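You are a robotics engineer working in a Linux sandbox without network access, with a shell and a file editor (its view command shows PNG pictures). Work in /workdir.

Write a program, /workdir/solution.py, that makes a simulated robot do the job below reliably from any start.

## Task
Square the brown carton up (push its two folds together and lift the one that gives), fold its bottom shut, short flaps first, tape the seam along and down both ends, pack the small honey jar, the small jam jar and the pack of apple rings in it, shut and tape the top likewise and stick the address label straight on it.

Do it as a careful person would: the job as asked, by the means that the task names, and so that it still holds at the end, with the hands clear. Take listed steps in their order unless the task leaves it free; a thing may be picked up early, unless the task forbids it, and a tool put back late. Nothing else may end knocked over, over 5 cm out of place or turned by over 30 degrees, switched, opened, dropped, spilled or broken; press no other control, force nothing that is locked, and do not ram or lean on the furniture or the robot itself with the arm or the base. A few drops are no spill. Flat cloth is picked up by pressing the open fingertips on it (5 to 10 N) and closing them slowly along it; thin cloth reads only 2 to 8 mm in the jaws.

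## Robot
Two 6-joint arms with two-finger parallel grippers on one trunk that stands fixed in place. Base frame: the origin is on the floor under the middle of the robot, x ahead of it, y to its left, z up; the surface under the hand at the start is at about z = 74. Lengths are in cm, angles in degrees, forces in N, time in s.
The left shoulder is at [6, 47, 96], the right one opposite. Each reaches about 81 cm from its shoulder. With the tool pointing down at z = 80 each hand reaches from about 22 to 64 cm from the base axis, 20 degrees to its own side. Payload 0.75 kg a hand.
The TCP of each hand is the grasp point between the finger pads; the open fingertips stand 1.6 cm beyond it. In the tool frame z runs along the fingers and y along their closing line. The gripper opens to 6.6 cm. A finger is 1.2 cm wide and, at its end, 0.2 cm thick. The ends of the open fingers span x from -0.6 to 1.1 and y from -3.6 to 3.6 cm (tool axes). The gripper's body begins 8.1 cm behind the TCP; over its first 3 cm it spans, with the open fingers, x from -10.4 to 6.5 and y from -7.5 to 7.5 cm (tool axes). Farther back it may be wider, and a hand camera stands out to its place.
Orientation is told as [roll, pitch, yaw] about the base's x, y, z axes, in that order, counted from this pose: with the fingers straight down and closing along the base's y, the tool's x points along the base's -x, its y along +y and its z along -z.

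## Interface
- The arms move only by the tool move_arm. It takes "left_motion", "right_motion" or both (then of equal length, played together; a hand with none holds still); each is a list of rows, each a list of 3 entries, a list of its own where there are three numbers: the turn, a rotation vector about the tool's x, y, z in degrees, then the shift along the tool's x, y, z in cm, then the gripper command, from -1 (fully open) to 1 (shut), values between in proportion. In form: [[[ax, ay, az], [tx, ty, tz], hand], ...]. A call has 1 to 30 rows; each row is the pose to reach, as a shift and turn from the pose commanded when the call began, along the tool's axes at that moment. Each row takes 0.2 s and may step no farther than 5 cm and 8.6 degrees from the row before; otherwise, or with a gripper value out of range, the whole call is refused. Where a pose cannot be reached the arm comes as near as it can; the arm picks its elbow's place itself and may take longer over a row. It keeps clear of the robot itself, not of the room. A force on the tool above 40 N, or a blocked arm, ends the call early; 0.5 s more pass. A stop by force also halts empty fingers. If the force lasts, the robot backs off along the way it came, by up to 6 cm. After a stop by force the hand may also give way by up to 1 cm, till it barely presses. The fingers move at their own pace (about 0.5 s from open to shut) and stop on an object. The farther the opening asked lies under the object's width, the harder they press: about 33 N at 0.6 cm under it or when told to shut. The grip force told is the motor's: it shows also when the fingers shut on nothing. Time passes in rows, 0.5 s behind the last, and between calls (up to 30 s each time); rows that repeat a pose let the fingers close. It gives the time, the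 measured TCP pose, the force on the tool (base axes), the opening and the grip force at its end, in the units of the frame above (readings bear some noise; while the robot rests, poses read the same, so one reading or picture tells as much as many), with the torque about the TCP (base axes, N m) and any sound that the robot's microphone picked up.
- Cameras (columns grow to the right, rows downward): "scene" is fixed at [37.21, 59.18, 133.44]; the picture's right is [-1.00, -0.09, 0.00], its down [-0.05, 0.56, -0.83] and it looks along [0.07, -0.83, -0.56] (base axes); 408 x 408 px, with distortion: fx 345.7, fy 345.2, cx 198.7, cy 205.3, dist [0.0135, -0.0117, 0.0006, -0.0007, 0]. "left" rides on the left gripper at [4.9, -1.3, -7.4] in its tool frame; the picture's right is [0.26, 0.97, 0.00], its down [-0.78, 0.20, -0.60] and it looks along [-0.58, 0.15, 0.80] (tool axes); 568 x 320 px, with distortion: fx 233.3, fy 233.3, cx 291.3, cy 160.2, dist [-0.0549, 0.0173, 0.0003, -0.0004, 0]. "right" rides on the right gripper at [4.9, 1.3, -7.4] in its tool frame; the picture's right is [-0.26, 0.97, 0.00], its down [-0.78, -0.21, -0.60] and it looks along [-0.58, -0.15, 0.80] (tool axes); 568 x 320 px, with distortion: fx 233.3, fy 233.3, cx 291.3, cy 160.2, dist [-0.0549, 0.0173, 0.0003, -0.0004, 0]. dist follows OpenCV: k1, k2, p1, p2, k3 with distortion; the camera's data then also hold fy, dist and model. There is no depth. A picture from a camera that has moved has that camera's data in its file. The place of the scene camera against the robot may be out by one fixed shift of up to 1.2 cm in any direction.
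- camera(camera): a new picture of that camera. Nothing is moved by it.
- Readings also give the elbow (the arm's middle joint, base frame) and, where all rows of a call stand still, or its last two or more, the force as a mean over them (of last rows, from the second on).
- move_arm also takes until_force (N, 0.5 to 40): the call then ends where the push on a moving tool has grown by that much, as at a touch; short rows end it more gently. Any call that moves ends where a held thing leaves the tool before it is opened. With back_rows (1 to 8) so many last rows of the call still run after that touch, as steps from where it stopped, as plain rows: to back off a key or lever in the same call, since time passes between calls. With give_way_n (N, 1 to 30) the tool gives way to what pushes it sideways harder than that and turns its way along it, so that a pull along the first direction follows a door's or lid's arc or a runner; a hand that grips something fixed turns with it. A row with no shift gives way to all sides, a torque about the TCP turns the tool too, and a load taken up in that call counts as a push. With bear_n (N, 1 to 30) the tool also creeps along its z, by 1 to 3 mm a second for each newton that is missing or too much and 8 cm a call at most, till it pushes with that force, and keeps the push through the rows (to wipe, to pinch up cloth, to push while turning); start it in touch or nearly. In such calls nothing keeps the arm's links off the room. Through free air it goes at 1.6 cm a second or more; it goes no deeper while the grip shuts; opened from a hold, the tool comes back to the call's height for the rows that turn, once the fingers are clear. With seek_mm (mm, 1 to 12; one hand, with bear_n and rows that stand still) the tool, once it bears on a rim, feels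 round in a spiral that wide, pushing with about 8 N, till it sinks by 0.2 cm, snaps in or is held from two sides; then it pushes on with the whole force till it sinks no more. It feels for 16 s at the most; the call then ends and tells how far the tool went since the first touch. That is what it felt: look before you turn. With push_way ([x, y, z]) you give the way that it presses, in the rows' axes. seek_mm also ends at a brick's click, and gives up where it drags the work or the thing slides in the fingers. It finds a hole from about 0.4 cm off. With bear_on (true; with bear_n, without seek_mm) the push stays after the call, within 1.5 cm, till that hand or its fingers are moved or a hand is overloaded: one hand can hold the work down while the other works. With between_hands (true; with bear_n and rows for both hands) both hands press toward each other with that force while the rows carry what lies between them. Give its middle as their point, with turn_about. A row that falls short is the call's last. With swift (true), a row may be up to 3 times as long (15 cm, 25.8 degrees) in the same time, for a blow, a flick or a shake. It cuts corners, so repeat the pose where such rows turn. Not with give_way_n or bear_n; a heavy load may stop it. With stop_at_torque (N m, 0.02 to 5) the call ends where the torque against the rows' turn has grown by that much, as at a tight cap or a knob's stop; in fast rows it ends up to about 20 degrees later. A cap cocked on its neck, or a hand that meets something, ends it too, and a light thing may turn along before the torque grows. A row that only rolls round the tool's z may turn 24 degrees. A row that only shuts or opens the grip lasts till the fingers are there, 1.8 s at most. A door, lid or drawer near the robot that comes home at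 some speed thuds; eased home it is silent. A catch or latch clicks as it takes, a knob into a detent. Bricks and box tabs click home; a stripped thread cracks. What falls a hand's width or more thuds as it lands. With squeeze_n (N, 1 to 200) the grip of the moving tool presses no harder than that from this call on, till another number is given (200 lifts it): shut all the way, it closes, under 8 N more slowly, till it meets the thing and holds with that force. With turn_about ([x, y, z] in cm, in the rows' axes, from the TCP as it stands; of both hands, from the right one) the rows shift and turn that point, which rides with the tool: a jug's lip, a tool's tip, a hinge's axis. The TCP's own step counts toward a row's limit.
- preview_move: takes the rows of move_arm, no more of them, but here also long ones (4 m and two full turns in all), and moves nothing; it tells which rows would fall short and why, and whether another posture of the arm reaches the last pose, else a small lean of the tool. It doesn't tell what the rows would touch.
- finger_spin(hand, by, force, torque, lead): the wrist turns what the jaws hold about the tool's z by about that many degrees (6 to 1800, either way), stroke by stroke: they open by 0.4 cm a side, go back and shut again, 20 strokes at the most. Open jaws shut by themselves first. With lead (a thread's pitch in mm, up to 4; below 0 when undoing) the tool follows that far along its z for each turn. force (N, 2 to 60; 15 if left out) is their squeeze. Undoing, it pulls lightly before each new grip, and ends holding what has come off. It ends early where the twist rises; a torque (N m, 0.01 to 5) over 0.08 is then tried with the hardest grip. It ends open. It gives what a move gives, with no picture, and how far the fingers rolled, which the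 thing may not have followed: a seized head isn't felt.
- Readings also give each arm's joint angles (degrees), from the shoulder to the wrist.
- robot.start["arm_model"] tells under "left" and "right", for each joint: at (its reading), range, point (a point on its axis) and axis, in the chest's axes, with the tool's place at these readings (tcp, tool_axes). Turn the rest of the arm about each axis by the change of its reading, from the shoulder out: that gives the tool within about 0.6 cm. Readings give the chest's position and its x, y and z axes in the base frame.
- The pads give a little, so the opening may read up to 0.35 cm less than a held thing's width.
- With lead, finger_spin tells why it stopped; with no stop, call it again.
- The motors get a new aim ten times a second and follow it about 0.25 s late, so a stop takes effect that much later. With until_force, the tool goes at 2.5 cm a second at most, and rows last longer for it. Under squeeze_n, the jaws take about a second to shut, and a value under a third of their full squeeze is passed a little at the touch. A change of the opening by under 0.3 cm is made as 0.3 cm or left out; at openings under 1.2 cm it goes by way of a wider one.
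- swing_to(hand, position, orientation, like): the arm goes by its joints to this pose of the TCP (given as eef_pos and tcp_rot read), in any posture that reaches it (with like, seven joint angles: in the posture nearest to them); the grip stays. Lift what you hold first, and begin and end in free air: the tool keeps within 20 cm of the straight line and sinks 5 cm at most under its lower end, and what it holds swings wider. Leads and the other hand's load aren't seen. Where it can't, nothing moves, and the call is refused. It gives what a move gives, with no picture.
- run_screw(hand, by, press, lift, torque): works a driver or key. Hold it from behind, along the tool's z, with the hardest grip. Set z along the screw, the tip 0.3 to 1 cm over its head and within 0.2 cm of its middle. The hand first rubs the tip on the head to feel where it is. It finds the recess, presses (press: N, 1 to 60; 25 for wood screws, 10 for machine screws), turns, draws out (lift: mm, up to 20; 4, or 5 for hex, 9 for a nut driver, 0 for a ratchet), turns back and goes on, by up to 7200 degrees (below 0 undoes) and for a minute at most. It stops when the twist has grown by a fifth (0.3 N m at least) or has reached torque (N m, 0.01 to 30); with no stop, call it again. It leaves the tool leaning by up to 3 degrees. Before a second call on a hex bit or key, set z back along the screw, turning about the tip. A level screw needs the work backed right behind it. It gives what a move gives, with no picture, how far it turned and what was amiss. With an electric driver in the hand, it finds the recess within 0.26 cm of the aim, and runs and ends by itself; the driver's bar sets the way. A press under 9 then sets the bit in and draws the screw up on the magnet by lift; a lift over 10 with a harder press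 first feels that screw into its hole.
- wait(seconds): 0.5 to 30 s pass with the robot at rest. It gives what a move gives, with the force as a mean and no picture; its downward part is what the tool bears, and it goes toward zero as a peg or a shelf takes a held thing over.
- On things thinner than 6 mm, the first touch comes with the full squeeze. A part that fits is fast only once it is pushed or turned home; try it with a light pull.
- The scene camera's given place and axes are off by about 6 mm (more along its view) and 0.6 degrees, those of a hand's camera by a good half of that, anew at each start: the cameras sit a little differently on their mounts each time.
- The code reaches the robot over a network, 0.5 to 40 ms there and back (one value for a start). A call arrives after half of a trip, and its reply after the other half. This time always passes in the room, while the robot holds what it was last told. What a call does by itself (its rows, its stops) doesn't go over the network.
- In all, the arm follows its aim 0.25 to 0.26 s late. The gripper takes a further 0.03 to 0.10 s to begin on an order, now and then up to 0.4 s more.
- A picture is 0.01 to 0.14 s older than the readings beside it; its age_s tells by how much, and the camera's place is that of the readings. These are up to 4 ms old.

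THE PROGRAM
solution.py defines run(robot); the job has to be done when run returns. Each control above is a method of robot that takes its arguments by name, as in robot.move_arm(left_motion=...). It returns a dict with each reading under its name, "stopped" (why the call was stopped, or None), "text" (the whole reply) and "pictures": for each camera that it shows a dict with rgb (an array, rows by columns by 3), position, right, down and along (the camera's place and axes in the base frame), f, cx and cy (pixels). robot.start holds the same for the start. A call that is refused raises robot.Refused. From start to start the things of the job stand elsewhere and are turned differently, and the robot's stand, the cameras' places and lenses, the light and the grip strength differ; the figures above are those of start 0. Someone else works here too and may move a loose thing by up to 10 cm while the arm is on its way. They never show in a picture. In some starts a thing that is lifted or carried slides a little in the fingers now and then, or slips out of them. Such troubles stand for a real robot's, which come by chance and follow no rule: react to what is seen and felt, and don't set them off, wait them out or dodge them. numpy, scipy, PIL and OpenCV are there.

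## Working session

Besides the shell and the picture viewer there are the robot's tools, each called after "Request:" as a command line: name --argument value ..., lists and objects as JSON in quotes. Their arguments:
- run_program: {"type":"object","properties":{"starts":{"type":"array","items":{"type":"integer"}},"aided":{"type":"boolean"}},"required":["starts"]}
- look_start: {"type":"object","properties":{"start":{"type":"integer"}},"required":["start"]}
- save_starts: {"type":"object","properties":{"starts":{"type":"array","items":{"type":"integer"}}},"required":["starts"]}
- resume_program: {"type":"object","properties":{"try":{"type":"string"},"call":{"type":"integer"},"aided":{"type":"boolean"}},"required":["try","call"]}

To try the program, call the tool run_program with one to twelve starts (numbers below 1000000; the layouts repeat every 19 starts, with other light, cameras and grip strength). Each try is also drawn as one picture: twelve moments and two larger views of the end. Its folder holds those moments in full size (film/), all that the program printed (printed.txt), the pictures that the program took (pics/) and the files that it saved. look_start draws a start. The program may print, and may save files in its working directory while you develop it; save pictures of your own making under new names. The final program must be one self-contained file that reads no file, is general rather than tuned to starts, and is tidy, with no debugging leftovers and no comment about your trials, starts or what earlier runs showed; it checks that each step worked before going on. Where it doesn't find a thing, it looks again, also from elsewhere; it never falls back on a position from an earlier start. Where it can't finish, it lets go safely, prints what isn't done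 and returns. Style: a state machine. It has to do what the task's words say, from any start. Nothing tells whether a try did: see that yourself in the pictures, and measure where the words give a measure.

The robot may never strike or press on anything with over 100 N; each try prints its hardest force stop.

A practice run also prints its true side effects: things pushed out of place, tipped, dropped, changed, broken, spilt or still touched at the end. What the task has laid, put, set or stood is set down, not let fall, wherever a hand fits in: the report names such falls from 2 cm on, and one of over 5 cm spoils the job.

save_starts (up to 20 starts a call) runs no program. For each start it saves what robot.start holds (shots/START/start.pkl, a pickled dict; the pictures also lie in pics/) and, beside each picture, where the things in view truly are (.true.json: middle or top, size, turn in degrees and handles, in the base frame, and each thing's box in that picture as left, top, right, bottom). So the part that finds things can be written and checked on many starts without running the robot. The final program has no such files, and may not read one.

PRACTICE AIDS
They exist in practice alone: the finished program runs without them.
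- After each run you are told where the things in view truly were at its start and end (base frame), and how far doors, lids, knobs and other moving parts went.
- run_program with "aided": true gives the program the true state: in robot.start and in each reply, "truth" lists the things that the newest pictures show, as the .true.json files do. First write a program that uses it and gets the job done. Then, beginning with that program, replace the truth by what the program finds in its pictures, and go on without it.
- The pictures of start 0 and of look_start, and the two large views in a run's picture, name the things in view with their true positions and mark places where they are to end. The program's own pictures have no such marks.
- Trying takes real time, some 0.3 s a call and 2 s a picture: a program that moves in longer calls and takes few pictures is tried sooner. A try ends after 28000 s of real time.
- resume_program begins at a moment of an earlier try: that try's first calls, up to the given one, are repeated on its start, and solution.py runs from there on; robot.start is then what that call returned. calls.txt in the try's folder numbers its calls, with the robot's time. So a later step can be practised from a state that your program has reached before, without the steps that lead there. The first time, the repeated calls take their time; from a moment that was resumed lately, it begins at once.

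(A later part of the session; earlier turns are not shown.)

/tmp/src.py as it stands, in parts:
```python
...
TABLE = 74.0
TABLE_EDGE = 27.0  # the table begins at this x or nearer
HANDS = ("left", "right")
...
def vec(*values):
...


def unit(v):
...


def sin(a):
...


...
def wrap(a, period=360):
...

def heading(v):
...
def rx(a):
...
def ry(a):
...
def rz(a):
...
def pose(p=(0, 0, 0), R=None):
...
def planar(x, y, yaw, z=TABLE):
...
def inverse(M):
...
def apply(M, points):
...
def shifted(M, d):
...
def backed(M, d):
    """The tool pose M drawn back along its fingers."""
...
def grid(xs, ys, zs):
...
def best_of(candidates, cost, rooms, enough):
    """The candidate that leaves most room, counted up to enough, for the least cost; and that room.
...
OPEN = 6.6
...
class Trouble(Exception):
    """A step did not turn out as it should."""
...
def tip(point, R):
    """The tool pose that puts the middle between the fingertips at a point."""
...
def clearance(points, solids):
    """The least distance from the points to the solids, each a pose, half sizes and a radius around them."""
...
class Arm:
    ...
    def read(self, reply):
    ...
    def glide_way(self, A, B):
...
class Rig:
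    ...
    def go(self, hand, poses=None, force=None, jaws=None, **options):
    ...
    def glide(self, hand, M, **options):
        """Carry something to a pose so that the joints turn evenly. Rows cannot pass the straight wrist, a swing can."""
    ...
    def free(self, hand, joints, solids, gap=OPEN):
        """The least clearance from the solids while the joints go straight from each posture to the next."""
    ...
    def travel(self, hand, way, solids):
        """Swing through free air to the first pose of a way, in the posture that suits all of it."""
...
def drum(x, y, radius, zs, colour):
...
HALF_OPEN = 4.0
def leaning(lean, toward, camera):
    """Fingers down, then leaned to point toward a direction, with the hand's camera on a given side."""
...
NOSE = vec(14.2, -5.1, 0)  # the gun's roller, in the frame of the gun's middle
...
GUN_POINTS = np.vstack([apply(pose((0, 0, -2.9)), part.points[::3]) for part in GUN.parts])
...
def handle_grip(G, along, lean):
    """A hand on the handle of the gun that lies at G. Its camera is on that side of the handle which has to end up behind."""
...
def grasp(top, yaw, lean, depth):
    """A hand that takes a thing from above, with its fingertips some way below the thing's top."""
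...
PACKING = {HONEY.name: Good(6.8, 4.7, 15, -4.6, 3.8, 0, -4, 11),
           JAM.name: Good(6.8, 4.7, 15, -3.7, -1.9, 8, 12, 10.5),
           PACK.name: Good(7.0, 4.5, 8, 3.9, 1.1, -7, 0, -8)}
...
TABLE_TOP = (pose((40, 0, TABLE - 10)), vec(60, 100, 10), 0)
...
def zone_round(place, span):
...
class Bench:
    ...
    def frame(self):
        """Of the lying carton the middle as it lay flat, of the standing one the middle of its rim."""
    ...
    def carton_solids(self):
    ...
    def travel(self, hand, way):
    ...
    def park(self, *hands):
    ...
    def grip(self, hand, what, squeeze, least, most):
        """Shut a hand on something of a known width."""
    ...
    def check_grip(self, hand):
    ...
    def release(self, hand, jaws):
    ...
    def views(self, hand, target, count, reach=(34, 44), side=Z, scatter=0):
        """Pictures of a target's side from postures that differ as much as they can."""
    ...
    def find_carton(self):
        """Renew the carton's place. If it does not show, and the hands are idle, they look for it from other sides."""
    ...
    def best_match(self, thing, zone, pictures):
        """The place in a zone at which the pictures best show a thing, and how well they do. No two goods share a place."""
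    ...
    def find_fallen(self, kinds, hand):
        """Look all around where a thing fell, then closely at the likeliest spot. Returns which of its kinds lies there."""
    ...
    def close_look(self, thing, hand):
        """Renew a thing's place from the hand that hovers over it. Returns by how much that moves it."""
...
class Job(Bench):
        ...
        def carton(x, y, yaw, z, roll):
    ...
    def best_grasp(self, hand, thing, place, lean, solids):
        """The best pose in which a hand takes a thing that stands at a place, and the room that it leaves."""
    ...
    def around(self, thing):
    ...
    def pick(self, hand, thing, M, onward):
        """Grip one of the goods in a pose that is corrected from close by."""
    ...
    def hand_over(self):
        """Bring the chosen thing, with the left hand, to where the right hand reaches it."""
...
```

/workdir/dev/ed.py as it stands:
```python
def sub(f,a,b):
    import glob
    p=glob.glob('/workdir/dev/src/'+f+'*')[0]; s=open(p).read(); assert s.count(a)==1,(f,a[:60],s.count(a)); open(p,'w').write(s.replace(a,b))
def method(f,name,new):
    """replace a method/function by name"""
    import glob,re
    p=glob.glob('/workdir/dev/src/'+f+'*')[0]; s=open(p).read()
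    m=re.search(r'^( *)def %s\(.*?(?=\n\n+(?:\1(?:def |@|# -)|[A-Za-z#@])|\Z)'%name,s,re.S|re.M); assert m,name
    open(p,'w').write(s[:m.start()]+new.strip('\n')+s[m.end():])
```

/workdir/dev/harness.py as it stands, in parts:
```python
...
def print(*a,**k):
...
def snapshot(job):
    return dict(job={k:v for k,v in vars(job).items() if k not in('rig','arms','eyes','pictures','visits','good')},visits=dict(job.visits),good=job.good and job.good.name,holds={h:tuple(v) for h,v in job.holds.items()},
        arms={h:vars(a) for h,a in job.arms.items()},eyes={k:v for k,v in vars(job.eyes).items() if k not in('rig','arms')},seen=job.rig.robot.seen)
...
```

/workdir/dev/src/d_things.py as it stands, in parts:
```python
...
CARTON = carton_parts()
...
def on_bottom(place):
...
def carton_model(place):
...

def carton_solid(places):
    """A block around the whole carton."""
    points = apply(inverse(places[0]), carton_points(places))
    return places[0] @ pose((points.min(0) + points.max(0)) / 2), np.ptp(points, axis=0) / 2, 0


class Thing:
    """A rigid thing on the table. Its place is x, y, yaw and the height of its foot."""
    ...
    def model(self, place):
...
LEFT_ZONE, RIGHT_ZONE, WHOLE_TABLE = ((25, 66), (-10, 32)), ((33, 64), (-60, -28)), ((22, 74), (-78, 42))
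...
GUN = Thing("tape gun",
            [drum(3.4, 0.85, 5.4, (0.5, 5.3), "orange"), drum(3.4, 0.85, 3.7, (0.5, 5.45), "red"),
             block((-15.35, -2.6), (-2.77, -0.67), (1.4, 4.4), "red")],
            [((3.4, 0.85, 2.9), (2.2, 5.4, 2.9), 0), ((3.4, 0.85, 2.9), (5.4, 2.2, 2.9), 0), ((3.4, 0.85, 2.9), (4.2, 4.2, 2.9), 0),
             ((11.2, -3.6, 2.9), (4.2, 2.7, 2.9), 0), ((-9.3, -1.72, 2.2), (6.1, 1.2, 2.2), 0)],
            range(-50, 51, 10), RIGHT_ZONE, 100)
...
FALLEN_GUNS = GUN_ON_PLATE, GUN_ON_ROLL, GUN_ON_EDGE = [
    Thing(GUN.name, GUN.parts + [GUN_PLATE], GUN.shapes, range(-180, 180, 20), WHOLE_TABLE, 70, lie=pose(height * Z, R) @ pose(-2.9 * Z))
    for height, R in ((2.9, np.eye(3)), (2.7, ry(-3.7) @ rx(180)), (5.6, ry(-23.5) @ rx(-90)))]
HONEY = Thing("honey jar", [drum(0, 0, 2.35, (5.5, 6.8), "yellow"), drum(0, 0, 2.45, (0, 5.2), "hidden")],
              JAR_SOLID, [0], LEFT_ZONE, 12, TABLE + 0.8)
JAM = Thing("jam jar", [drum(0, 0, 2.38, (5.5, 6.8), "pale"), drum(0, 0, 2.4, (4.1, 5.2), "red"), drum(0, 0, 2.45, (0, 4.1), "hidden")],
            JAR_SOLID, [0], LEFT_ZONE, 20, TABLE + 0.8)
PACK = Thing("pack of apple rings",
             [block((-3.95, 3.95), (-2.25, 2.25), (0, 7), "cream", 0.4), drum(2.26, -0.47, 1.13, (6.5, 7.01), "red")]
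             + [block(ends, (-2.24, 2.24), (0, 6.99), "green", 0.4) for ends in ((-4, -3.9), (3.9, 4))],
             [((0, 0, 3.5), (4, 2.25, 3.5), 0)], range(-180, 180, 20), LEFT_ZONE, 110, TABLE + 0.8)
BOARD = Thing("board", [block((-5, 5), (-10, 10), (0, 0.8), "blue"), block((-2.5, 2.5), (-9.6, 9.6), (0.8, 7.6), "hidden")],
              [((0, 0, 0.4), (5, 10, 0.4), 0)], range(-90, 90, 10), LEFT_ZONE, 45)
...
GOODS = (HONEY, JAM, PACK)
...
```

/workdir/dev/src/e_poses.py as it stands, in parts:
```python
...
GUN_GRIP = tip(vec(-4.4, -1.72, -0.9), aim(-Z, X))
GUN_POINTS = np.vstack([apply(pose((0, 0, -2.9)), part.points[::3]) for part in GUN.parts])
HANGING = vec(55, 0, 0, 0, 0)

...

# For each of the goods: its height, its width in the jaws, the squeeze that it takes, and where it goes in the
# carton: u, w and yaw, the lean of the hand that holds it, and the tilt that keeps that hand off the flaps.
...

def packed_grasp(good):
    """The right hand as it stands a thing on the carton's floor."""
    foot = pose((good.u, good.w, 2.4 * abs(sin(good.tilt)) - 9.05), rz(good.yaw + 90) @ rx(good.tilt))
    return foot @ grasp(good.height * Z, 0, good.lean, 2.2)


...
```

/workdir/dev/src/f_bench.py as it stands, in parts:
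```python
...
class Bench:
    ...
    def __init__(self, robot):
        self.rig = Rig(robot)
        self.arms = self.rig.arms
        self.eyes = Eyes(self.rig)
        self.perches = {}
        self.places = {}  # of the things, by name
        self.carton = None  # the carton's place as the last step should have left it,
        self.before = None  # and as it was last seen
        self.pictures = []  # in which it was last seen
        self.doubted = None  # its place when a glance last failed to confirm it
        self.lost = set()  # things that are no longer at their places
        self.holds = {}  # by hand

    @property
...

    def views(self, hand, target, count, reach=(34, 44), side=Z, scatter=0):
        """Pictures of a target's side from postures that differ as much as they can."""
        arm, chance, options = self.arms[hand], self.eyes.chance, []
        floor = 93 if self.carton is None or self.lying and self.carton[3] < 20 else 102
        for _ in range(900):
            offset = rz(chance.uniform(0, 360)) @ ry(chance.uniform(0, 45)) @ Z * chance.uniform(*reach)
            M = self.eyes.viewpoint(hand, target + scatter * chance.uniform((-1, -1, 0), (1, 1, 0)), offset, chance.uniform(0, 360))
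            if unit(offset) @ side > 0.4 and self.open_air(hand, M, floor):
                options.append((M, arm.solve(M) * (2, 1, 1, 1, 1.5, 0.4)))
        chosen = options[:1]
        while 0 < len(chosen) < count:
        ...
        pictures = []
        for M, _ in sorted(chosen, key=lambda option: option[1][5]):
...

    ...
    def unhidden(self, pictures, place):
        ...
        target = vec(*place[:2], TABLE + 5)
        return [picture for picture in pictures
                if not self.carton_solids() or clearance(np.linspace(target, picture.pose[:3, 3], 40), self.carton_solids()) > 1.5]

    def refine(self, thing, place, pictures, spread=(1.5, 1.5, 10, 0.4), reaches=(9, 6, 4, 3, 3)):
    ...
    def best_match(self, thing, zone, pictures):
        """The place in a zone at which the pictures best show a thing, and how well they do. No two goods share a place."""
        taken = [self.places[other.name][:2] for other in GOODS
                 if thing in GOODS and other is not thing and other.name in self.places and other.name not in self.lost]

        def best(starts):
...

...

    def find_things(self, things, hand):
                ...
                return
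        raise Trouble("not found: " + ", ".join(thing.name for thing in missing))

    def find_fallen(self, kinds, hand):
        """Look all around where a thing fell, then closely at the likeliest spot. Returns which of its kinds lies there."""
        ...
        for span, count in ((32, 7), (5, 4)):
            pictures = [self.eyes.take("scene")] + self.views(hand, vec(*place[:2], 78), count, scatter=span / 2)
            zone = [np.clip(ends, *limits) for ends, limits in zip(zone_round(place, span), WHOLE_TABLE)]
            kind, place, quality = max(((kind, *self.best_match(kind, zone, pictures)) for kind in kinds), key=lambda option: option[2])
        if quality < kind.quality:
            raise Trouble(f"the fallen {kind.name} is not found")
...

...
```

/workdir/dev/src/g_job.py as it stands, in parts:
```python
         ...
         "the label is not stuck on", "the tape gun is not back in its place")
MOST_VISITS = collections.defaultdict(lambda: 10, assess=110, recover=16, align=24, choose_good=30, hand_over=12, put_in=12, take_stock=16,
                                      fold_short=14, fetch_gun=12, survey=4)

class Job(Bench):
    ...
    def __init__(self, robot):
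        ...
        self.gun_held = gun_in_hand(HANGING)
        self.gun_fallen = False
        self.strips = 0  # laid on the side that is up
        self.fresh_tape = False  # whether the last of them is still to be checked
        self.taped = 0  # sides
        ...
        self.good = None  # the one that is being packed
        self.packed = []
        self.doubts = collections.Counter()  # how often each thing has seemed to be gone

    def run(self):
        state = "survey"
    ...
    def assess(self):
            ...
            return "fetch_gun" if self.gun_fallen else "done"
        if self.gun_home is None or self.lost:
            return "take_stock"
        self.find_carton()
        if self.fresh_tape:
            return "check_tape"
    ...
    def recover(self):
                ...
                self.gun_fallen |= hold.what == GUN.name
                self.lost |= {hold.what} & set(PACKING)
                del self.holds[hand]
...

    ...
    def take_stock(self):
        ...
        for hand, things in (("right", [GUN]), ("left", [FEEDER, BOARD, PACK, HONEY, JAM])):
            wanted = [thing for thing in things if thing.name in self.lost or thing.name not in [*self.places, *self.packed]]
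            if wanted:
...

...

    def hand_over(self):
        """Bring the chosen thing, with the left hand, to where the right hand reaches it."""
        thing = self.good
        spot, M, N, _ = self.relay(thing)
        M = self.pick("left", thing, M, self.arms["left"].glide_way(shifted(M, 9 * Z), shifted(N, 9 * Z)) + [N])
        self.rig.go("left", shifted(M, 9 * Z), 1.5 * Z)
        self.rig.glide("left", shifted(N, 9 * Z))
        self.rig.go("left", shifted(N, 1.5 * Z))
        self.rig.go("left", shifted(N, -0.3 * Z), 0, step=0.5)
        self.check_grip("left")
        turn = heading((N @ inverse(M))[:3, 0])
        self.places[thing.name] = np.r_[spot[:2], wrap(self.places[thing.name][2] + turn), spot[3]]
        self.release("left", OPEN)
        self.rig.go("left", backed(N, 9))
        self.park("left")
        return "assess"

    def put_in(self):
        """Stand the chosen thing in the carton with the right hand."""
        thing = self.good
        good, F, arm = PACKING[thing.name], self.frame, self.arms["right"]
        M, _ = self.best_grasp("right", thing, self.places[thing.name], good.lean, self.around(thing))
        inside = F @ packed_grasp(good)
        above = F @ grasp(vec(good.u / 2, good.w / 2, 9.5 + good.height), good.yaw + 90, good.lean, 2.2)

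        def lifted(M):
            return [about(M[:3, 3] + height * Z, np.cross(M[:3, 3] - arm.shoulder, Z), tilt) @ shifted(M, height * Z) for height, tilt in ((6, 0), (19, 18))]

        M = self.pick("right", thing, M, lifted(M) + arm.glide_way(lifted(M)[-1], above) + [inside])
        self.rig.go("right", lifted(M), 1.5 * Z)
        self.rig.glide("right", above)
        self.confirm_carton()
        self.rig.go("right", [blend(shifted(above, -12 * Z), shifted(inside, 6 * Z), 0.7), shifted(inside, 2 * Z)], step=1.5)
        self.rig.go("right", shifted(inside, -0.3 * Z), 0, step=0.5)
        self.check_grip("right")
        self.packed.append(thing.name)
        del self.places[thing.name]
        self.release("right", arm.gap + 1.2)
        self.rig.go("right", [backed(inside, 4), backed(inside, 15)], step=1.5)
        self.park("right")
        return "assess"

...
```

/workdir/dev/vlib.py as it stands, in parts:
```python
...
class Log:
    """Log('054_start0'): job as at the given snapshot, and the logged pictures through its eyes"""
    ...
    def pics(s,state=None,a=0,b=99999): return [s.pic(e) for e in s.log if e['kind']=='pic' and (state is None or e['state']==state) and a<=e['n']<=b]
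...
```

```bash
cd /workdir; cp -r dev/src dev/src_084; python3 - <<'E'
exec(open('/workdir/dev/ed.py').read())
# ---- things
sub('d','''def carton_solid(places):
    """A block around the whole carton."""''','''def carton_panels(places):
    """A block for each wall and flap."""
    return [(M @ pose((part.points.min(0) + part.points.max(0)) / 2), np.ptp(part.points, axis=0) / 2, 0) for part, M in zip(CARTON, places)]


def carton_solid(places):
    """A block around the whole carton."""''')
sub('d','''BOARD = Thing("board"''','''JAR_LABEL, JAR_ON_SIDE = drum(0, 0, 2.45, (0.95, 4.5), "hidden"), pose((-3.4, 0, 2.45), ry(90))
TOPPLED = {thing: Thing(thing.name, parts, thing.shapes, range(-180, 180, 30), WHOLE_TABLE, 40, lie=lie) for thing, parts, lie in (
    (HONEY, [drum(0, 0, 2.35, ends, "yellow") for ends in ((0.1, 0.95), (4.5, 6.8))] + [JAR_LABEL], JAR_ON_SIDE),
    (JAM, [drum(0, 0, 2.4, ends, "red") for ends in ((0.1, 0.95), (4.5, 5.6))] + [JAR_LABEL, drum(0, 0, 2.38, (5.6, 6.8), "pale")], JAR_ON_SIDE),
    (PACK, PACK.parts[:1] + PACK.parts[2:], pose((0, 3.5, 2.25), rx(90))))}
BOARD = Thing("board"''')
# ---- bench
sub('f','''        self.holds = {}  # by hand
''','''        self.astray = set()  # goods that have slipped from a hand or are not found standing
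        self.holds = {}  # by hand
''')
sub('f','''side=Z, scatter=0):
        """Pictures of a target's side from postures that differ as much as they can."""''','''side=Z, scatter=0, slant=45):
        """Pictures of a target's side from postures that differ as much as they can."""''')
sub('f','ry(chance.uniform(0, 45))','ry(chance.uniform(0, slant))')
sub('f','''        return [picture for picture in pictures
                if not self.carton_solids() or clearance(np.linspace(target, picture.pose[:3, 3], 40), self.carton_solids()) > 1.5]
''','''        solids = carton_panels(carton_model(self.carton)) if self.in_carton(place) else self.carton_solids()
        return [picture for picture in pictures if not solids or clearance(np.linspace(target, picture.pose[:3, 3], 40), solids) > 1.5]

    def in_carton(self, place):
        return self.carton is not None and on_bottom(self.carton) and np.all(abs(apply(inverse(self.frame), (*place[:2], 0))[:2]) < (10, 7))
''')
sub('f','''if thing in GOODS and other is not thing and other.name in self.places and other.name not in self.lost]''',
 '''if thing.name in PACKING and other.name in set(self.places) - self.lost - {thing.name}]''')
sub('f','''        raise Trouble("not found: "''','''        self.astray |= {thing.name for thing in missing} & set(PACKING) & set(self.places)
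        raise Trouble("not found: "''')
sub('f','''self.views(hand, vec(*place[:2], 78), count, scatter=span / 2)
''','''self.views(hand, vec(*place[:2], 78), count, scatter=span / 2)
            if kinds[0] in GOODS and (span > 5 or self.in_carton(place)):
                pictures += self.views(hand, vec(*self.carton[:2], 80), 3, scatter=2, slant=8)
''')
# ---- poses
sub('e','''# For each of the goods:''','''def jar_grip(lean, camera):
    """In a jar's own frame, a hand that takes it from the side which is up when it lies; its camera is on one side (1 or -1) of the fingers."""
    return pose(4 * Z, leaning(lean, X, camera * X + camera * Z))


# For each of the goods:''')
# ---- job
sub('g','''        self.packed = []
''','''        self.packed = []
        self.contents = []  # their solids, in the carton's frame
        self.disturbed = False  # whether one of them has fallen in
''')
sub('g','''        self.gun_fallen = False
        self.strips''','''        self.gun_fallen = False
        self.gun_kind = GUN  # how it lies then
        self.strips''')
sub('g','''        if self.gun_home is None or self.lost:
            return "take_stock"
        self.find_carton()
''','''        if self.gun_home is None or self.lost - self.astray:
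            return "take_stock"
        self.find_carton()
        if self.astray:
            return "find_good"
''')
sub('g','''self.lost |= {hold.what} & set(PACKING)''','''self.astray |= {hold.what} & set(PACKING)''')
sub('g','''thing.name in self.lost or thing.name not in''','''thing.name in self.lost - self.astray or thing.name not in''')
method('g','fetch_gun','''    def best_handle_grip(self, place):
        """Where along its handle, and with what lean, the fallen gun is best taken at a place; and the room for that and for its way home."""
        G, solids = self.gun_kind.model(place)[0], self.around(GUN)

        def rooms(option):
            yield clearance(np.linspace((*place[:2], 80), (*self.gun_home[:2], 80)), solids) - 2.5
            M = handle_grip(G, *option)
            yield self.room("right", [M, backed(M, 6)], solids + self.gun_kind.solids(place)[:-1], 4.6)

        return best_of(itertools.product((-9, -10.5, -12, -13.5), range(-45, 46, 15)),
                       lambda option: abs(option[0] + 10.5) / 10 + abs(option[1]) / 60, rooms, 2.5)

    def fetch_gun(self):
        """Lift the fallen gun by the end of its handle. It then hangs straight down, and can be laid back right side up."""
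        gun = self.gun_kind = self.find_fallen(FALLEN_GUNS, "right")
        place = self.places[GUN.name]
        if gun is GUN_ON_EDGE:
            return "topple_gun"
        if gun is GUN_ON_PLATE and np.all(abs(wrap(place - self.gun_home)[:3]) < (3, 3, 15)):
            self.gun_fallen = False
            self.park("right")
            return "assess"
        G, ((along, lean), room) = gun.model(place)[0], self.best_handle_grip(place)
        if room < -0.3:
            return "drag_gun"
        M, top = handle_grip(G, along, lean), shifted(handle_grip(G, along, 0), -along * G[:3, 0] + (16 - along) * Z)
        self.travel("right", [backed(M, 10), M, top])
        M = self.close_look(gun, "right") @ M
        self.rig.go("right", [backed(M, 6), M], jaws=4.6, step=1.5)
        self.grip("right", GUN.name, 15, 1.7, 2.9)
        self.holds["right"] = self.holds["right"]._replace(pose=handle_grip(planar(*self.places[GUN.name]), along, 0))
        self.rig.go("right", [shifted(M, 6 * Z), top], 3 * Z, step=1)
        return "return_gun"

    def drag_gun(self):
        """Press the fingertips on the fallen gun's roll and slide it to where its handle is free."""
        place, solids = self.places[GUN.name], self.around(GUN)
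        G = self.gun_kind.model(place)[0]
        hub, outline = vec(*apply(G, (3.4, 0.85, 2.9))[:2], TABLE + 5.4), apply(G, GUN_POINTS + 2.9 * Z)
        ahead, now = unit((hub - self.arms["right"].shoulder) * (1, 1, 0)), min(clearance(outline, solids), 1)
        options = [tip(hub + 0.6 * sin(lean) * Z, leaning(lean, rz(turn) @ ahead, rz(turn) @ ahead * side))
                   for lean in (0, 15, 30, 40) for turn in (0, -50, 50) for side in (-1, 1)]
        M, _ = best_of(options, lambda M: 1 + M[2, 2], lambda M: [self.room("right", [M, backed(M, 6)], solids, HALF_OPEN)], 2)

        def rooms(shift):
            yield (outline + shift)[:, 0].min() - TABLE_EDGE + 5
            yield 2 + 3 * (min(clearance(outline + s * shift, solids) for s in np.linspace(0.1, 1, 6)) - now)
            yield self.room("right", [backed(M, 6), M, shifted(M, shift)], solids, HALF_OPEN) + 1
            yield self.best_handle_grip(place + np.r_[shift, 0])[1]

        shift, room = best_of(grid(range(-20, 21, 4), range(-24, 25, 4), [0]), lambda shift: np.linalg.norm(shift) / 25, rooms, 2)
        if room < 0:
            raise Trouble("there is no room to fetch the tape gun")
        way = [M, shifted(M, shift)]
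        self.travel("right", [backed(M, 9)] + way)
        self.rig.go("right", backed(M, 1.5), jaws=HALF_OPEN)
        self.rig.go("right", M, -12 * Z, step=0.5)
        self.rig.go("right", way, -12 * Z + 5 * unit(shift), step=1)
        self.places[GUN.name] = place + np.r_[shift, 0]
        self.rig.go("right", [backed(way[-1], 1), backed(way[-1], 9)], 0)
        return "fetch_gun"
''')
method('g','relay','''    def free_spots(self, thing, xs, ys, yaws):
        """Places at which a thing stands wholly on the board or wholly beside it."""
        board, outline = inverse(planar(*self.places[BOARD.name])), np.vstack([part.points[::4] for part in thing.parts])
        solids, spots = self.solids([thing, BOARD]) + self.carton_solids(), []
        for place in grid(xs, ys, yaws):
            points = apply(planar(*place), outline)
            beyond = (abs(apply(board, points)[:, :2]) - (5, 10)).max(1)
            if beyond.max() < 0.5 or beyond.min() > 0.8:
                spots.append((np.r_[place, thing.foot if beyond.max() < 0.5 else TABLE], min(points[:, 0].min() - TABLE_EDGE + 1.5, clearance(points, solids))))
        return spots

    def relay(self, thing):
        """How the left hand best moves a thing into the right hand's reach: the spot, both poses, and the room left."""
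        good, solids = PACKING[thing.name], self.around(thing)
        picks = {lean: self.best_grasp("left", thing, self.places[thing.name], lean, solids) for lean in (0, -12, 12, -24, 24, -34, 34)}
        spots = self.free_spots(thing, np.arange(29.5, 48, 1.5), np.arange(-14, 12, 1.5), range(-90, 90, 20) if thing is PACK else [0])

        def placing(spot):
            return max(((lean, *self.best_grasp("left", thing, spot, lean, solids)) for lean in picks if picks[lean][1] > 0),
                       key=lambda option: min(option[2], picks[option[0]][1]) - abs(option[0]) / 100, default=(0, None, -9))

        def rooms(option):
            spot, room = option
            yield room
            yield self.best_grasp("right", thing, spot, good.lean, solids)[1] - 0.1
            lean, _, room = placing(spot)
            yield min(room, picks[lean][1])

        (spot, _), room = best_of(spots, lambda option: np.hypot(option[0][0] - 34, option[0][1]) / 40, rooms, 1.3)
        lean, N, _ = placing(spot)
        return spot, picks[lean][0], N, room

    def carry_over(self, hand, thing, M, N):
        """Take a thing in one pose of a hand and set it down in another. Returns the first as it was corrected."""
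        M = self.pick(hand, thing, M, self.arms[hand].glide_way(shifted(M, 9 * Z), shifted(N, 9 * Z)) + [N])
        self.rig.go(hand, shifted(M, 9 * Z), 1.5 * Z)
        self.rig.glide(hand, shifted(N, 9 * Z))
        self.rig.go(hand, shifted(N, 1.5 * Z))
        self.rig.go(hand, shifted(N, -0.3 * Z), 0, step=0.5)
        self.check_grip(hand)
        self.release(hand, OPEN)
        self.rig.go(hand, backed(N, 9))
        return M
''')
method('g','hand_over','''    def hand_over(self):
        """Bring the chosen thing, with the left hand, to where the right hand reaches it."""
        thing = self.good
        spot, M, N, _ = self.relay(thing)
        turn = heading((N @ inverse(self.carry_over("left", thing, M, N)))[:3, 0])
        self.places[thing.name] = np.r_[spot[:2], wrap(self.places[thing.name][2] + turn), spot[3]]
        self.park("left")
        return "assess"

    def find_good(self):
        """Look for one of the goods that has gone astray. It may stand, lie on its side or have fallen into the carton."""
        thing = self.good = next(thing for thing in GOODS if thing.name in self.astray)
        hand = HANDS[self.places[thing.name][1] < -5]
        kind = self.find_fallen([thing, TOPPLED[thing]], hand)
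        self.park(hand)
        if self.in_carton(self.places[thing.name]):
            self.note_packed(kind, self.places[thing.name])
            self.disturbed = True
        elif kind is not thing:
            return "stand_jar"
        self.astray.discard(thing.name)
        self.lost.discard(thing.name)
        return "assess"

    def stand_jar(self):
        """Take a jar that lies on its side, turn it upright in the air and stand it on a free spot."""
        jar, place = self.good, self.places[self.good.name]
        if jar is PACK:
            raise Trouble("the pack of apple rings lies on its face, too wide for the jaws")
        solids, lying = self.around(jar) + [TABLE_TOP], TOPPLED[jar].model(place)[0]
        grips = [(hand, jar_grip(lean, camera)) for hand in HANDS for lean in (25, 35, 45, 55, 63) for camera in (1, -1)]
        picks = [(hand, H, self.room(hand, [lying @ H, backed(lying @ H, 6), shifted(lying @ H, 9 * Z)], solids)) for hand, H in grips]
        spots = self.free_spots(jar, np.arange(30, 58, 2.5), np.arange(-50, 25, 2.5), [0])

        def rooms(option):
            (hand, H, pick_room), (spot, spot_room), yaw = option
            yield min(pick_room + 0.5, spot_room)
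            N = planar(*spot) @ pose(R=rz(yaw)) @ H
            yield self.room(hand, [N, backed(N, 7), shifted(N, 9 * Z)], solids) + 0.5
            yield self.room(hand, self.arms[hand].glide_way(shifted(lying @ H, 9 * Z), shifted(N, 9 * Z)), solids)

        options = itertools.product([pick for pick in picks if pick[2] > -0.5], [spot for spot in spots if spot[1] > 1], place[2] + np.arange(0, 360, 30))
        option, room = best_of(options, lambda option: np.linalg.norm(option[1][0][:2] - (place[:2] + (36, 0)) / 2) / 30, rooms, 1.5)
        if room < 0:
            raise Trouble(f"there is no room to stand the {jar.name} up")
        (hand, H, _), (spot, _), yaw = option
        self.carry_over(hand, TOPPLED[jar], lying @ H, planar(*spot) @ pose(R=rz(yaw)) @ H)
        self.places[jar.name] = spot
        self.park(hand)
        return "assess"

    def note_packed(self, thing, place):
        self.contents += [(inverse(self.frame) @ M, half, radius) for M, half, radius in thing.solids(place)]
        self.packed.append(thing.name)
        del self.places[thing.name]

    def slot(self, thing):
        """How a thing goes into the carton: as planned, or else beside what has fallen in."""
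        good, F = PACKING[thing.name], self.frame
        if not self.disturbed:
            return good
        outline, panels = np.vstack([part.points[::2] for part in thing.parts]), carton_panels(carton_model(self.carton))
        contents = [(F @ M, half, radius) for M, half, radius in self.contents]

        def rooms(option):
            yield clearance(apply(planar(*packed_place(F, option)), outline), panels + contents)
            yield self.room("right", [F @ packed_grasp(option)], panels + contents, good.width + 1.2) + 0.5

        options = [good] + [good._replace(u=u, w=w, yaw=yaw, lean=lean, tilt=tilt) for u, w, yaw in grid(range(-7, 8), range(-4, 5), (-8, 0, 8))
                            for lean in (-4, 4, 12) for tilt in (-10, 0, 10)]
        option, room = best_of(options, lambda option: np.hypot(option.u - good.u, option.w - good.w) / 40, rooms, 0.5)
        if room < -0.3:
            raise Trouble(f"there is no room in the carton for the {thing.name}")
        return option
''')
sub('g','''good, F, arm = PACKING[thing.name], self.frame, self.arms["right"]''','''good, F, arm = self.slot(thing), self.frame, self.arms["right"]''')
sub('g','''        self.packed.append(thing.name)
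        del self.places[thing.name]
        self.release("right", arm.gap + 1.2)''','''        self.note_packed(thing, packed_place(F, good))
        self.release("right", arm.gap + 1.2)''')
sub('e','''def packed_grasp(good):''','''def packed_place(F, good):
    return np.r_[apply(F, (good.u, good.w, 0))[:2], heading(F[:3, 0]) + good.yaw + 90, TABLE + 0.85]


def packed_grasp(good):''')
E
sed -n '/^def restore/,$p' dev/report.py | cut -c1-200; grep -n "RIM_ON_BOTTOM" dev/src/d_things.py | head -2; cat dev/dryall.sh
```

```text
def restore(job,snap):
    vars(job).update(snap['job']); vars(job.eyes).update(snap['eyes'])
    if 'visits' in snap: job.visits.update(snap['visits']); job.good=next((t for t in GOODS if t.name==snap['good']),None); job.holds={h:Hold(*v[:3]) for h,v in snap['holds'].items()}
    else: job.carton=job.before=job.flat if job.box is None else job.box
    for h,a in job.arms.items(): vars(a).update(snap['arms'][h])
def box_line(job,tr):
    if job.lying:
        B,th,_=true_box(job,tr)
        if B is None: return ''
        c=B[:3,3]-B[:3,0]*(7*cos(th)-7); t=vec(c[0],c[1],heading(B[:3,0]),th); e=job.carton-t
        return ' true%s%s'%(f1(t),' ERR%s'%f1(e) if np.any(abs(e)>(.5,.5,1.5,3)) else '')
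    t=true_standing(job,tr,job.carton[2])
    if t is None: return ''
    t,tilt=t; e=job.carton-t
    return ' true%s%s%s%s'%(f1(t[:3]),f0(t[4:]),' TILT%.0f'%tilt if tilt>3 else '',' ERR%s%s'%(f1(e[:4]),f0(e[4:])) if np.any(abs(e)>(.5,.5,1.5,.6,3,12,12,12,12)) else '')
def thing_err(job,n,t):
    p=job.places[n]; return vec(*(p[:2]-apply(job.dev_T,t['centre'])[:2]),0 if 'jar' in n else wrap(p[2]-t['yaw']-heading(job.dev_T[:,0]),180))
def report(job,px,state,new,t):
    s='%d %.0fm %s>%s'%(px.n,t/60,state,new)
    if px.seen and job.carton is not None:
        if state=='survey':
            B,_=tb(px.seen); job.dev_T=planar(*job.carton[:3])@inverse(planar(B[0,3],B[1,3],heading(B[:3,0]))); s+=' off%s'%f1(job.carton[:3]-(B[0,3],B[1,3],heading(B[:3,0])))
        if state=='take_stock':
            for n in job.places:
                if TRUE[n] in px.seen:
                    e=thing_err(job,n,px.seen[TRUE[n]])
                    if abs(e*(1,1,.2)).max()>.5: s+=' ERR %s%s'%(n.split()[0],f1(e))
        if state=='check_label' and 'address label' in px.fresh:
            t=px.fresh['address label']; s+=' label%s yaw%.1f'%(f1(apply(inverse(job.frame@LABEL_SPOT)@job.dev_T,t['centre'])),wrap(t['yaw']+heading(job.dev_T[:,0])-job.carton[2]+90,180))
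    if state=='assess' and job.lost: s+=' LOST '+','.join(n.split()[0] for n in job.lost)
    if state=='tape': s+=' '+px.heard; px.heard=''
    if state in('check_tape','check_label') and job.pictures:
        cv2.imwrite('tape_%d.png'%px.n,np.hstack([unrolled(p,job.frame,9) for p in job.pictures]))
        if state=='check_tape': s+=' '+f0(100*job.tape_seen())
    say(s+''.join(px.notes)); px.notes.clear()
def hook_job(job,px):
    """prints the error of each carton measurement"""
    px.notes=[]; f=type(job).find_carton
    def g(self,*a,**k):
        try: return f(self,*a,**k)
        finally:
            if px.seen and hasattr(job,'dev_T'):
                try: px.notes.append(box_line(job,px.fresh))
                except Exception as e: px.notes.append(repr(e))
    type(job).find_carton=g
    rr=type(job).roll
    def roll(self,stages,*a,**k):
        if 'fine' not in OPTIONS or px.state!='tape' or stages is AWAY: return rr(self,stages,*a,**k)
        for i,x in enumerate(stages):
            n=len(self.rig.heard); rr(self,[x],*a,**(k if i==len(stages)-1 else {})); trace(self,px,x,self.rig.heard[n:])
    type(job).roll=roll
    ff=type(job).fit_carton
    def h(self,guess):
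        r=ff(self,guess)
        if sys._getframe(1).f_code.co_name=='confirm_carton':
            fo,op=r[2].sum(0); d=(r[0]-self.carton)[:4]
            if fo<.65*op or op<60 or abs(d/(1,1,4,6)).max()>.7: px.notes.append(' cf%d/%d%s'%(fo,op,f1(d)))
        return r
    type(job).fit_carton=h
def unrolled(p,F,k=12):
    s,w=np.meshgrid(np.arange(-20,20,1/k),np.arange(8,-8,-1/k)); u=np.clip(s,-10.35,10.35); z=.35-(abs(s)-abs(u))
    px,seen=p.project(apply(F,np.stack([u,w,z],-1))); im=p.sample(p.rgb,px)[...,::-1]*seen[...,None]
    eye=apply(inverse(F),p.pose[:3,3]); im[(s>10.35)&(eye[0]<12)|(s<-10.35)&(eye[0]>-12)]=0
    im=np.clip(255*(im/255)**.8,0,255).astype('uint8')
    for c in range(10):
        for sg in(1,-1): x=int((sg*(10.35+c)+20)*k); im[:(14 if c%5==0 else 6),x]=255
    im[8*k,::8]=255
    return im
def gun_err(job,px):
    t=px.seen['red tape gun']; M=job.arms['right'].tool; G=M@job.gun_held
    return 'centre%s handle%s'%(f1(apply(inverse(G)@job.dev_T,t['centre'])),f1(apply(inverse(G)@job.dev_T,t['handles'][0])))

def trace(job,px,x,heard):
    try:
        F=job.frame; tr={t['name']:t for t in px.camera(camera='scene')['truth']}
        if 'red tape gun' not in tr: tr.update({t['name']:t for t in px.camera(camera='right')['truth']})
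        G=inverse(F)@job.arms['right'].tool@job.gun_held; t=heading((np.column_stack([-Z,X,-Y]).T@G[:3,:3])[:,0])
        s='     g%s is%s t%.0f F%s gap%.2f'%(f1(x),f1(apply(G,NOSE)),t,f0(F[:3,:3].T@px.last['right_force']),job.arms['right'].gap)
        c=true_standing(job,tr,job.carton[2])
        if c is not None and 'red tape gun' in tr:
            c,tilt=c; T=inverse(planar(*c[:4]))@job.dev_T; g=tr['red tape gun']; o,h=apply(T,g['centre']),apply(T,g['handles'][0])
            d=unit(o-h); n=unit(-Y+d*d[1]); e=np.cross(n,d); a=np.degrees(np.arctan2(1.7,9.44)); gx,gy=d*cos(a)-e*sin(a),e*cos(a)+d*sin(a)
            s+=' TRUE%s t%.0f box%s%s'%(f1(o+gx*NOSE[0]+gy*NOSE[1]),np.degrees(np.arctan2(gx[0],-gx[2])),f1(np.r_[apply(inverse(F),c[[0,1,3]]),c[2]-job.carton[2]]),' TILT%.1f'%tilt if tilt>1 else '')
        say(s,''.join(w[0] for w in heard))
    except Exception as e: say('     trace',repr(e))
40:RIM_ON_FLAPS, RIM_ON_BOTTOM = TABLE + 16.75, TABLE + 9.9
46:    return len(place) > 4 and place[3] < RIM_ON_BOTTOM + 3
cd /workdir; python3 dev/dry2.py 0,1,2,3,4,5,6,7,8,9 "$@" > /tmp/o1 & python3 dev/dry2.py 10,11,12,13,14,15,16,17,18 "$@" > /tmp/o2; wait; cat /tmp/o1 /tmp/o2 | sed -e 's/\. \+/ /g' -e 's/\[ \+/[/g' -e 's/\.\]/]/g'
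```

```bash
cd /workdir; grep -n GUN_POINTS dev/src/*.py | cut -c1-120; python3 - <<'E'
exec(open('/workdir/dev/ed.py').read())
sub('f','''            if kinds[0] in GOODS and (span > 5 or self.in_carton(place)):
                pictures += self.views(hand, vec(*self.carton[:2], 80), 3, scatter=2, slant=8)
''','')
sub('f','''    def find_fallen(self, kinds, hand):''','''    def best_kind(self, kinds, zone, pictures):
        """Of the ways in which a thing may lie, the one that the pictures best show in a zone; its place, and whether to believe it."""
        kind, place, quality = max(((kind, *self.best_match(kind, zone, pictures)) for kind in kinds), key=lambda option: option[2])
        return kind, place, quality > kind.quality

    def find_fallen(self, kinds, hand):''')
sub('f','''            kind, place, quality = max(((kind, *self.best_match(kind, zone, pictures)) for kind in kinds), key=lambda option: option[2])
        if quality < kind.quality:''','''            kind, place, found = self.best_kind(kinds, zone, pictures)
        if not found:''')
sub('f','''        taken = [self.places[other.name][:2] for other in GOODS
                 if thing.name in PACKING and other.name in set(self.places) - self.lost - {thing.name}]
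''','''        others = [self.places[name] for name in set(PACKING) & set(self.places) - self.lost - {thing.name}]
        taken = [place[:2] for place in others + [apply(self.frame, M[:3, 3]) for M, _, _ in self.contents] if thing.name in PACKING]
''')
sub('f','''        self.holds = {}  # by hand
''','''        self.contents = []  # the solids of what is packed, in the carton's frame
        self.holds = {}  # by hand
''')
sub('g','''        self.contents = []  # their solids, in the carton's frame
''','')
sub('g','''# whether one of them has fallen in''','''# whether one of these has fallen in''')
method('g','find_good','''    def find_good(self):
        """Look for one of the goods that has gone astray. It may have fallen into the carton, or stand or lie on the table."""
        thing = self.good = next(thing for thing in GOODS if thing.name in self.astray)
        kinds, hand = [thing, TOPPLED[thing]], HANDS[int(self.places[thing.name][1] < -5)]
        pictures = self.views("right", vec(*self.carton[:2], 78), 4, (36, 44), scatter=3, slant=8)
        self.park("right")
        kind, place, found = self.best_kind(kinds, zone_round(self.carton, 9), pictures)
        if found and self.in_carton(place):
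            self.note_packed(kind, place)
            self.disturbed = True
        else:
            kind = self.find_fallen(kinds, hand)
            self.park(hand)
            if kind is not thing:
                return "stand_jar"
        self.astray.discard(thing.name)
        self.lost.discard(thing.name)
        return "assess"
''')
sub('e','''def packed_place(F, good):
    return np.r_[apply(F, (good.u, good.w, 0))[:2], heading(F[:3, 0]) + good.yaw + 90, TABLE + 0.85]


def packed_grasp(good):
    """The right hand as it stands a thing on the carton's floor."""
    foot = pose((good.u, good.w, 2.4 * abs(sin(good.tilt)) - 9.05), rz(good.yaw + 90) @ rx(good.tilt))
    return foot @ grasp(good.height * Z, 0, good.lean, 2.2)
''','''def packed_foot(good):
    """A thing's pose as it touches the carton's floor."""
    return pose((good.u, good.w, 2.4 * abs(sin(good.tilt)) - 9.05), rz(good.yaw + 90) @ rx(good.tilt))


def packed_grasp(good):
    """The right hand as it stands a thing on the carton's floor."""
    return packed_foot(good) @ grasp(good.height * Z, 0, good.lean, 2.2)
''')
sub('g','''    def note_packed(self, thing, place):
        self.contents += [(inverse(self.frame) @ M, half, radius) for M, half, radius in thing.solids(place)]
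''','''    def note_packed(self, thing, M):
        """Note that a thing is in the carton, at a pose in the carton's frame."""
        self.contents += [(M @ pose(middle), vec(*half), radius) for middle, half, radius in thing.shapes]
''')
sub('g','self.note_packed(kind, place)','self.note_packed(kind, inverse(self.frame) @ kind.model(place)[0])')
sub('g','self.note_packed(thing, packed_place(F, good))','self.note_packed(thing, packed_foot(good._replace(tilt=0)))')
sub('g','''clearance(apply(planar(*packed_place(F, option)), outline), panels + contents)''','''clearance(apply(F @ packed_foot(option), outline), solids)''')
sub('g','''[F @ packed_grasp(option)], panels + contents, good.width''','''[F @ packed_grasp(option)], solids, good.width''')
sub('g','''        outline, panels = np.vstack([part.points[::2] for part in thing.parts]), carton_panels(carton_model(self.carton))
        contents = [(F @ M, half, radius) for M, half, radius in self.contents]
''','''        outline = np.vstack([part.points[::2] for part in thing.parts])
        solids = [panel for panel in carton_panels(carton_model(self.carton)) if panel[0][2, 3] > TABLE + 2]
        solids += [(F @ M, half, radius) for M, half, radius in self.contents]
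''')
sub('e','''GUN_POINTS = np.vstack([apply(pose((0, 0, -2.9)), part.points[::3]) for part in GUN.parts])
''','')
sub('g','''apply(G, GUN_POINTS + 2.9 * Z)''','''apply(G, np.vstack([NOSE + 2.9 * Z] + [part.points for part in GUN.parts]))''')
E
grep -n GUN_POINTS dev/*.py | head -3; sed -i "s/'pictures','visits','good')/'pictures','visits','good','gun_kind')/" dev/harness.py
cat > /tmp/t1.py <<'E'
exec(open('/workdir/dev/vlib.py').read())
g=Log('084_start304','take_stock',-1); j=g.job; P=g.pics('take_stock',556,571)
print(j.carton,j.places)
t=time.time()
for k in (HONEY,TOPPLED[HONEY]): print(j.best_match(k,[(22,60),(-35,30)],P),time.time()-t)
for k in (JAM,TOPPLED[JAM],PACK,TOPPLED[PACK]): print(j.best_match(k,[(22,60),(-35,30)],P),time.time()-t)
# slots
j.disturbed=True
for th in GOODS: t=time.time(); print(j.slot(th),time.time()-t)
rng=np.random.default_rng(0); ok=0
for i in range(12):
    j.contents=[]; j.places[HONEY.name]=0; lying=i%2
    u,w,y=rng.uniform(-5,3),rng.uniform(-3,3),rng.uniform(0,360)
    j.note_packed(HONEY,pose((u,w,-9.05),rz(y))@(JAR_ON_SIDE if lying else np.eye(4))); s='%s %.1f %.1f %.0f: '%(lying,u,w,y); t=time.time()
    try:
        for th in (JAM,PACK):
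            o=j.slot(th); s+=' %s'%(vec(*o[3:]),); j.places[th.name]=0; j.note_packed(th,packed_foot(o._replace(tilt=0)))
    except Trouble as e: s+=' NO'
    print(s,'%.1fs'%(time.time()-t))
E
python3 /tmp/t1.py
```

```text
dev/src/e_poses.py:79:GUN_POINTS = np.vstack([apply(pose((0, 0, -2.9)), part.points[::3]) for part in GUN.parts])
dev/src/g_job.py:311:            yield clearance(np.vstack([apply(F @ G, GUN_POINTS) for G in guns]), beside_gun)
dev/src/g_job.py:578:        hub, outline = vec(*apply(G, (3.4, 0.85, 2.9))[:2], TABLE + 5.4), apply(G, GUN_POINTS + 2.9
dev/final_083.py:997:GUN_POINTS = np.vstack([apply(pose((0, 0, -2.9)), part.points[::3]) for part in GUN.parts])
dev/final_083.py:1677:            yield clearance(np.vstack([apply(F @ G, GUN_POINTS) for G in guns]), beside_gun)
[ 39.13 -16.92 -50.43  83.77  89.41   2.18   0.21  -0.43   0.35] {'tape gun': array([ 44.7 , -47.78,   5.56,  74.16]), 'label feeder': array([ 58.18,  11.7 , -86.23,  73.86]), 'board': array([ 39.14,  12.35, -84.11,  73.78]), 'pack of apple rings': array([ 31.8 ,  11.47, -83.02,  74.65]), 'honey jar': array([ 31.86,   1.66, 100.81,  73.97]), 'jam jar': array([39.32, 12.26,  3.19, 74.52])}
(array([27.95, -2.87, -0.4 , 74.73]), np.float64(1.7697436645305442)) 0.7142438888549805
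(array([  27.86,   -3.43, -128.55,   73.71]), np.float64(84.03964681074152)) 5.49203896522522
(array([39.4 , 12.28, -6.25, 74.67]), np.float64(55.743513708374756)) 6.524587154388428
(array([  60.11,   12.17, -177.58,   74.1 ]), np.float64(6.609202387685724)) 11.61587119102478
(array([ 31.94,  11.46, -82.76,  74.59]), np.float64(430.24423407917385)) 19.61081624031067
(array([30.71, 11.35, 97.54, 74.26]), np.float64(59.13006921818501)) 24.344515323638916
Good(height=6.8, width=4.7, squeeze=15, u=-4.6, w=3.8, yaw=0, lean=-4, tilt=11) 0.008897781372070312
Good(height=6.8, width=4.7, squeeze=15, u=-3.7, w=-1.9, yaw=8, lean=12, tilt=10.5) 0.03463864326477051
Good(height=7.0, width=4.5, squeeze=8, u=3.9, w=1.1, yaw=-7, lean=0, tilt=-8) 0.008822917938232422
0 0.1 -1.4 15:  [ -6.  -2.   0.  -4. -10.] [ 6.  1.  0. -4.  0.] 0.1s
1 -4.9 1.9 329:  [ -5.  -4.   0.  -4. -10.] [ 3.9  1.1 -7.   0.  -8. ] 0.1s
0 -0.1 1.4 196:  [-4. -3. -8.  4.  0.] [ 6.  1.  0. -4.  0.] 0.1s
1 2.5 1.9 1:  [-4. -3. -8.  4.  0.] [ 7.  0. -8. -4.  0.] 0.3s
0 1.9 -2.8 263:  [-4. -2. -8.  4.  0.] [ 7.  2.  0. 12.  0.] 0.2s
1 -3.6 2.2 195:  [-2. -3. -8. 12. 10.] [ 4.  1. -8. -4.  0.] 0.0s
0 -2.6 -0.5 10:  [ 2. -4.  0. -4.  0.] [ 7.  1.  0. 12.  0.] 0.4s
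1 -4.0 1.0 233:  [-1. -4. -8. 12.  0.] [ 4.  1.  8. -4.  0.] 0.1s
0 -0.1 -0.7 359:  [ -5.  -3.   0.  -4. -10.] [ 6.  1.  0. -4.  0.] 0.1s
1 2.8 1.1 234:  [-4. -2. -8.  4.  0.] [ 5.  2.  8. -4.  0.] 0.3s
0 0.5 -0.7 49:  [ -5.  -2.   0.  -4. -10.] [6. 1. 0. 4. 0.] 0.1s
1 0.8 0.2 112:  [-4. -3. -8.  4.  0.] [ 6. -2.  0. -4.  0.] 0.1s
```

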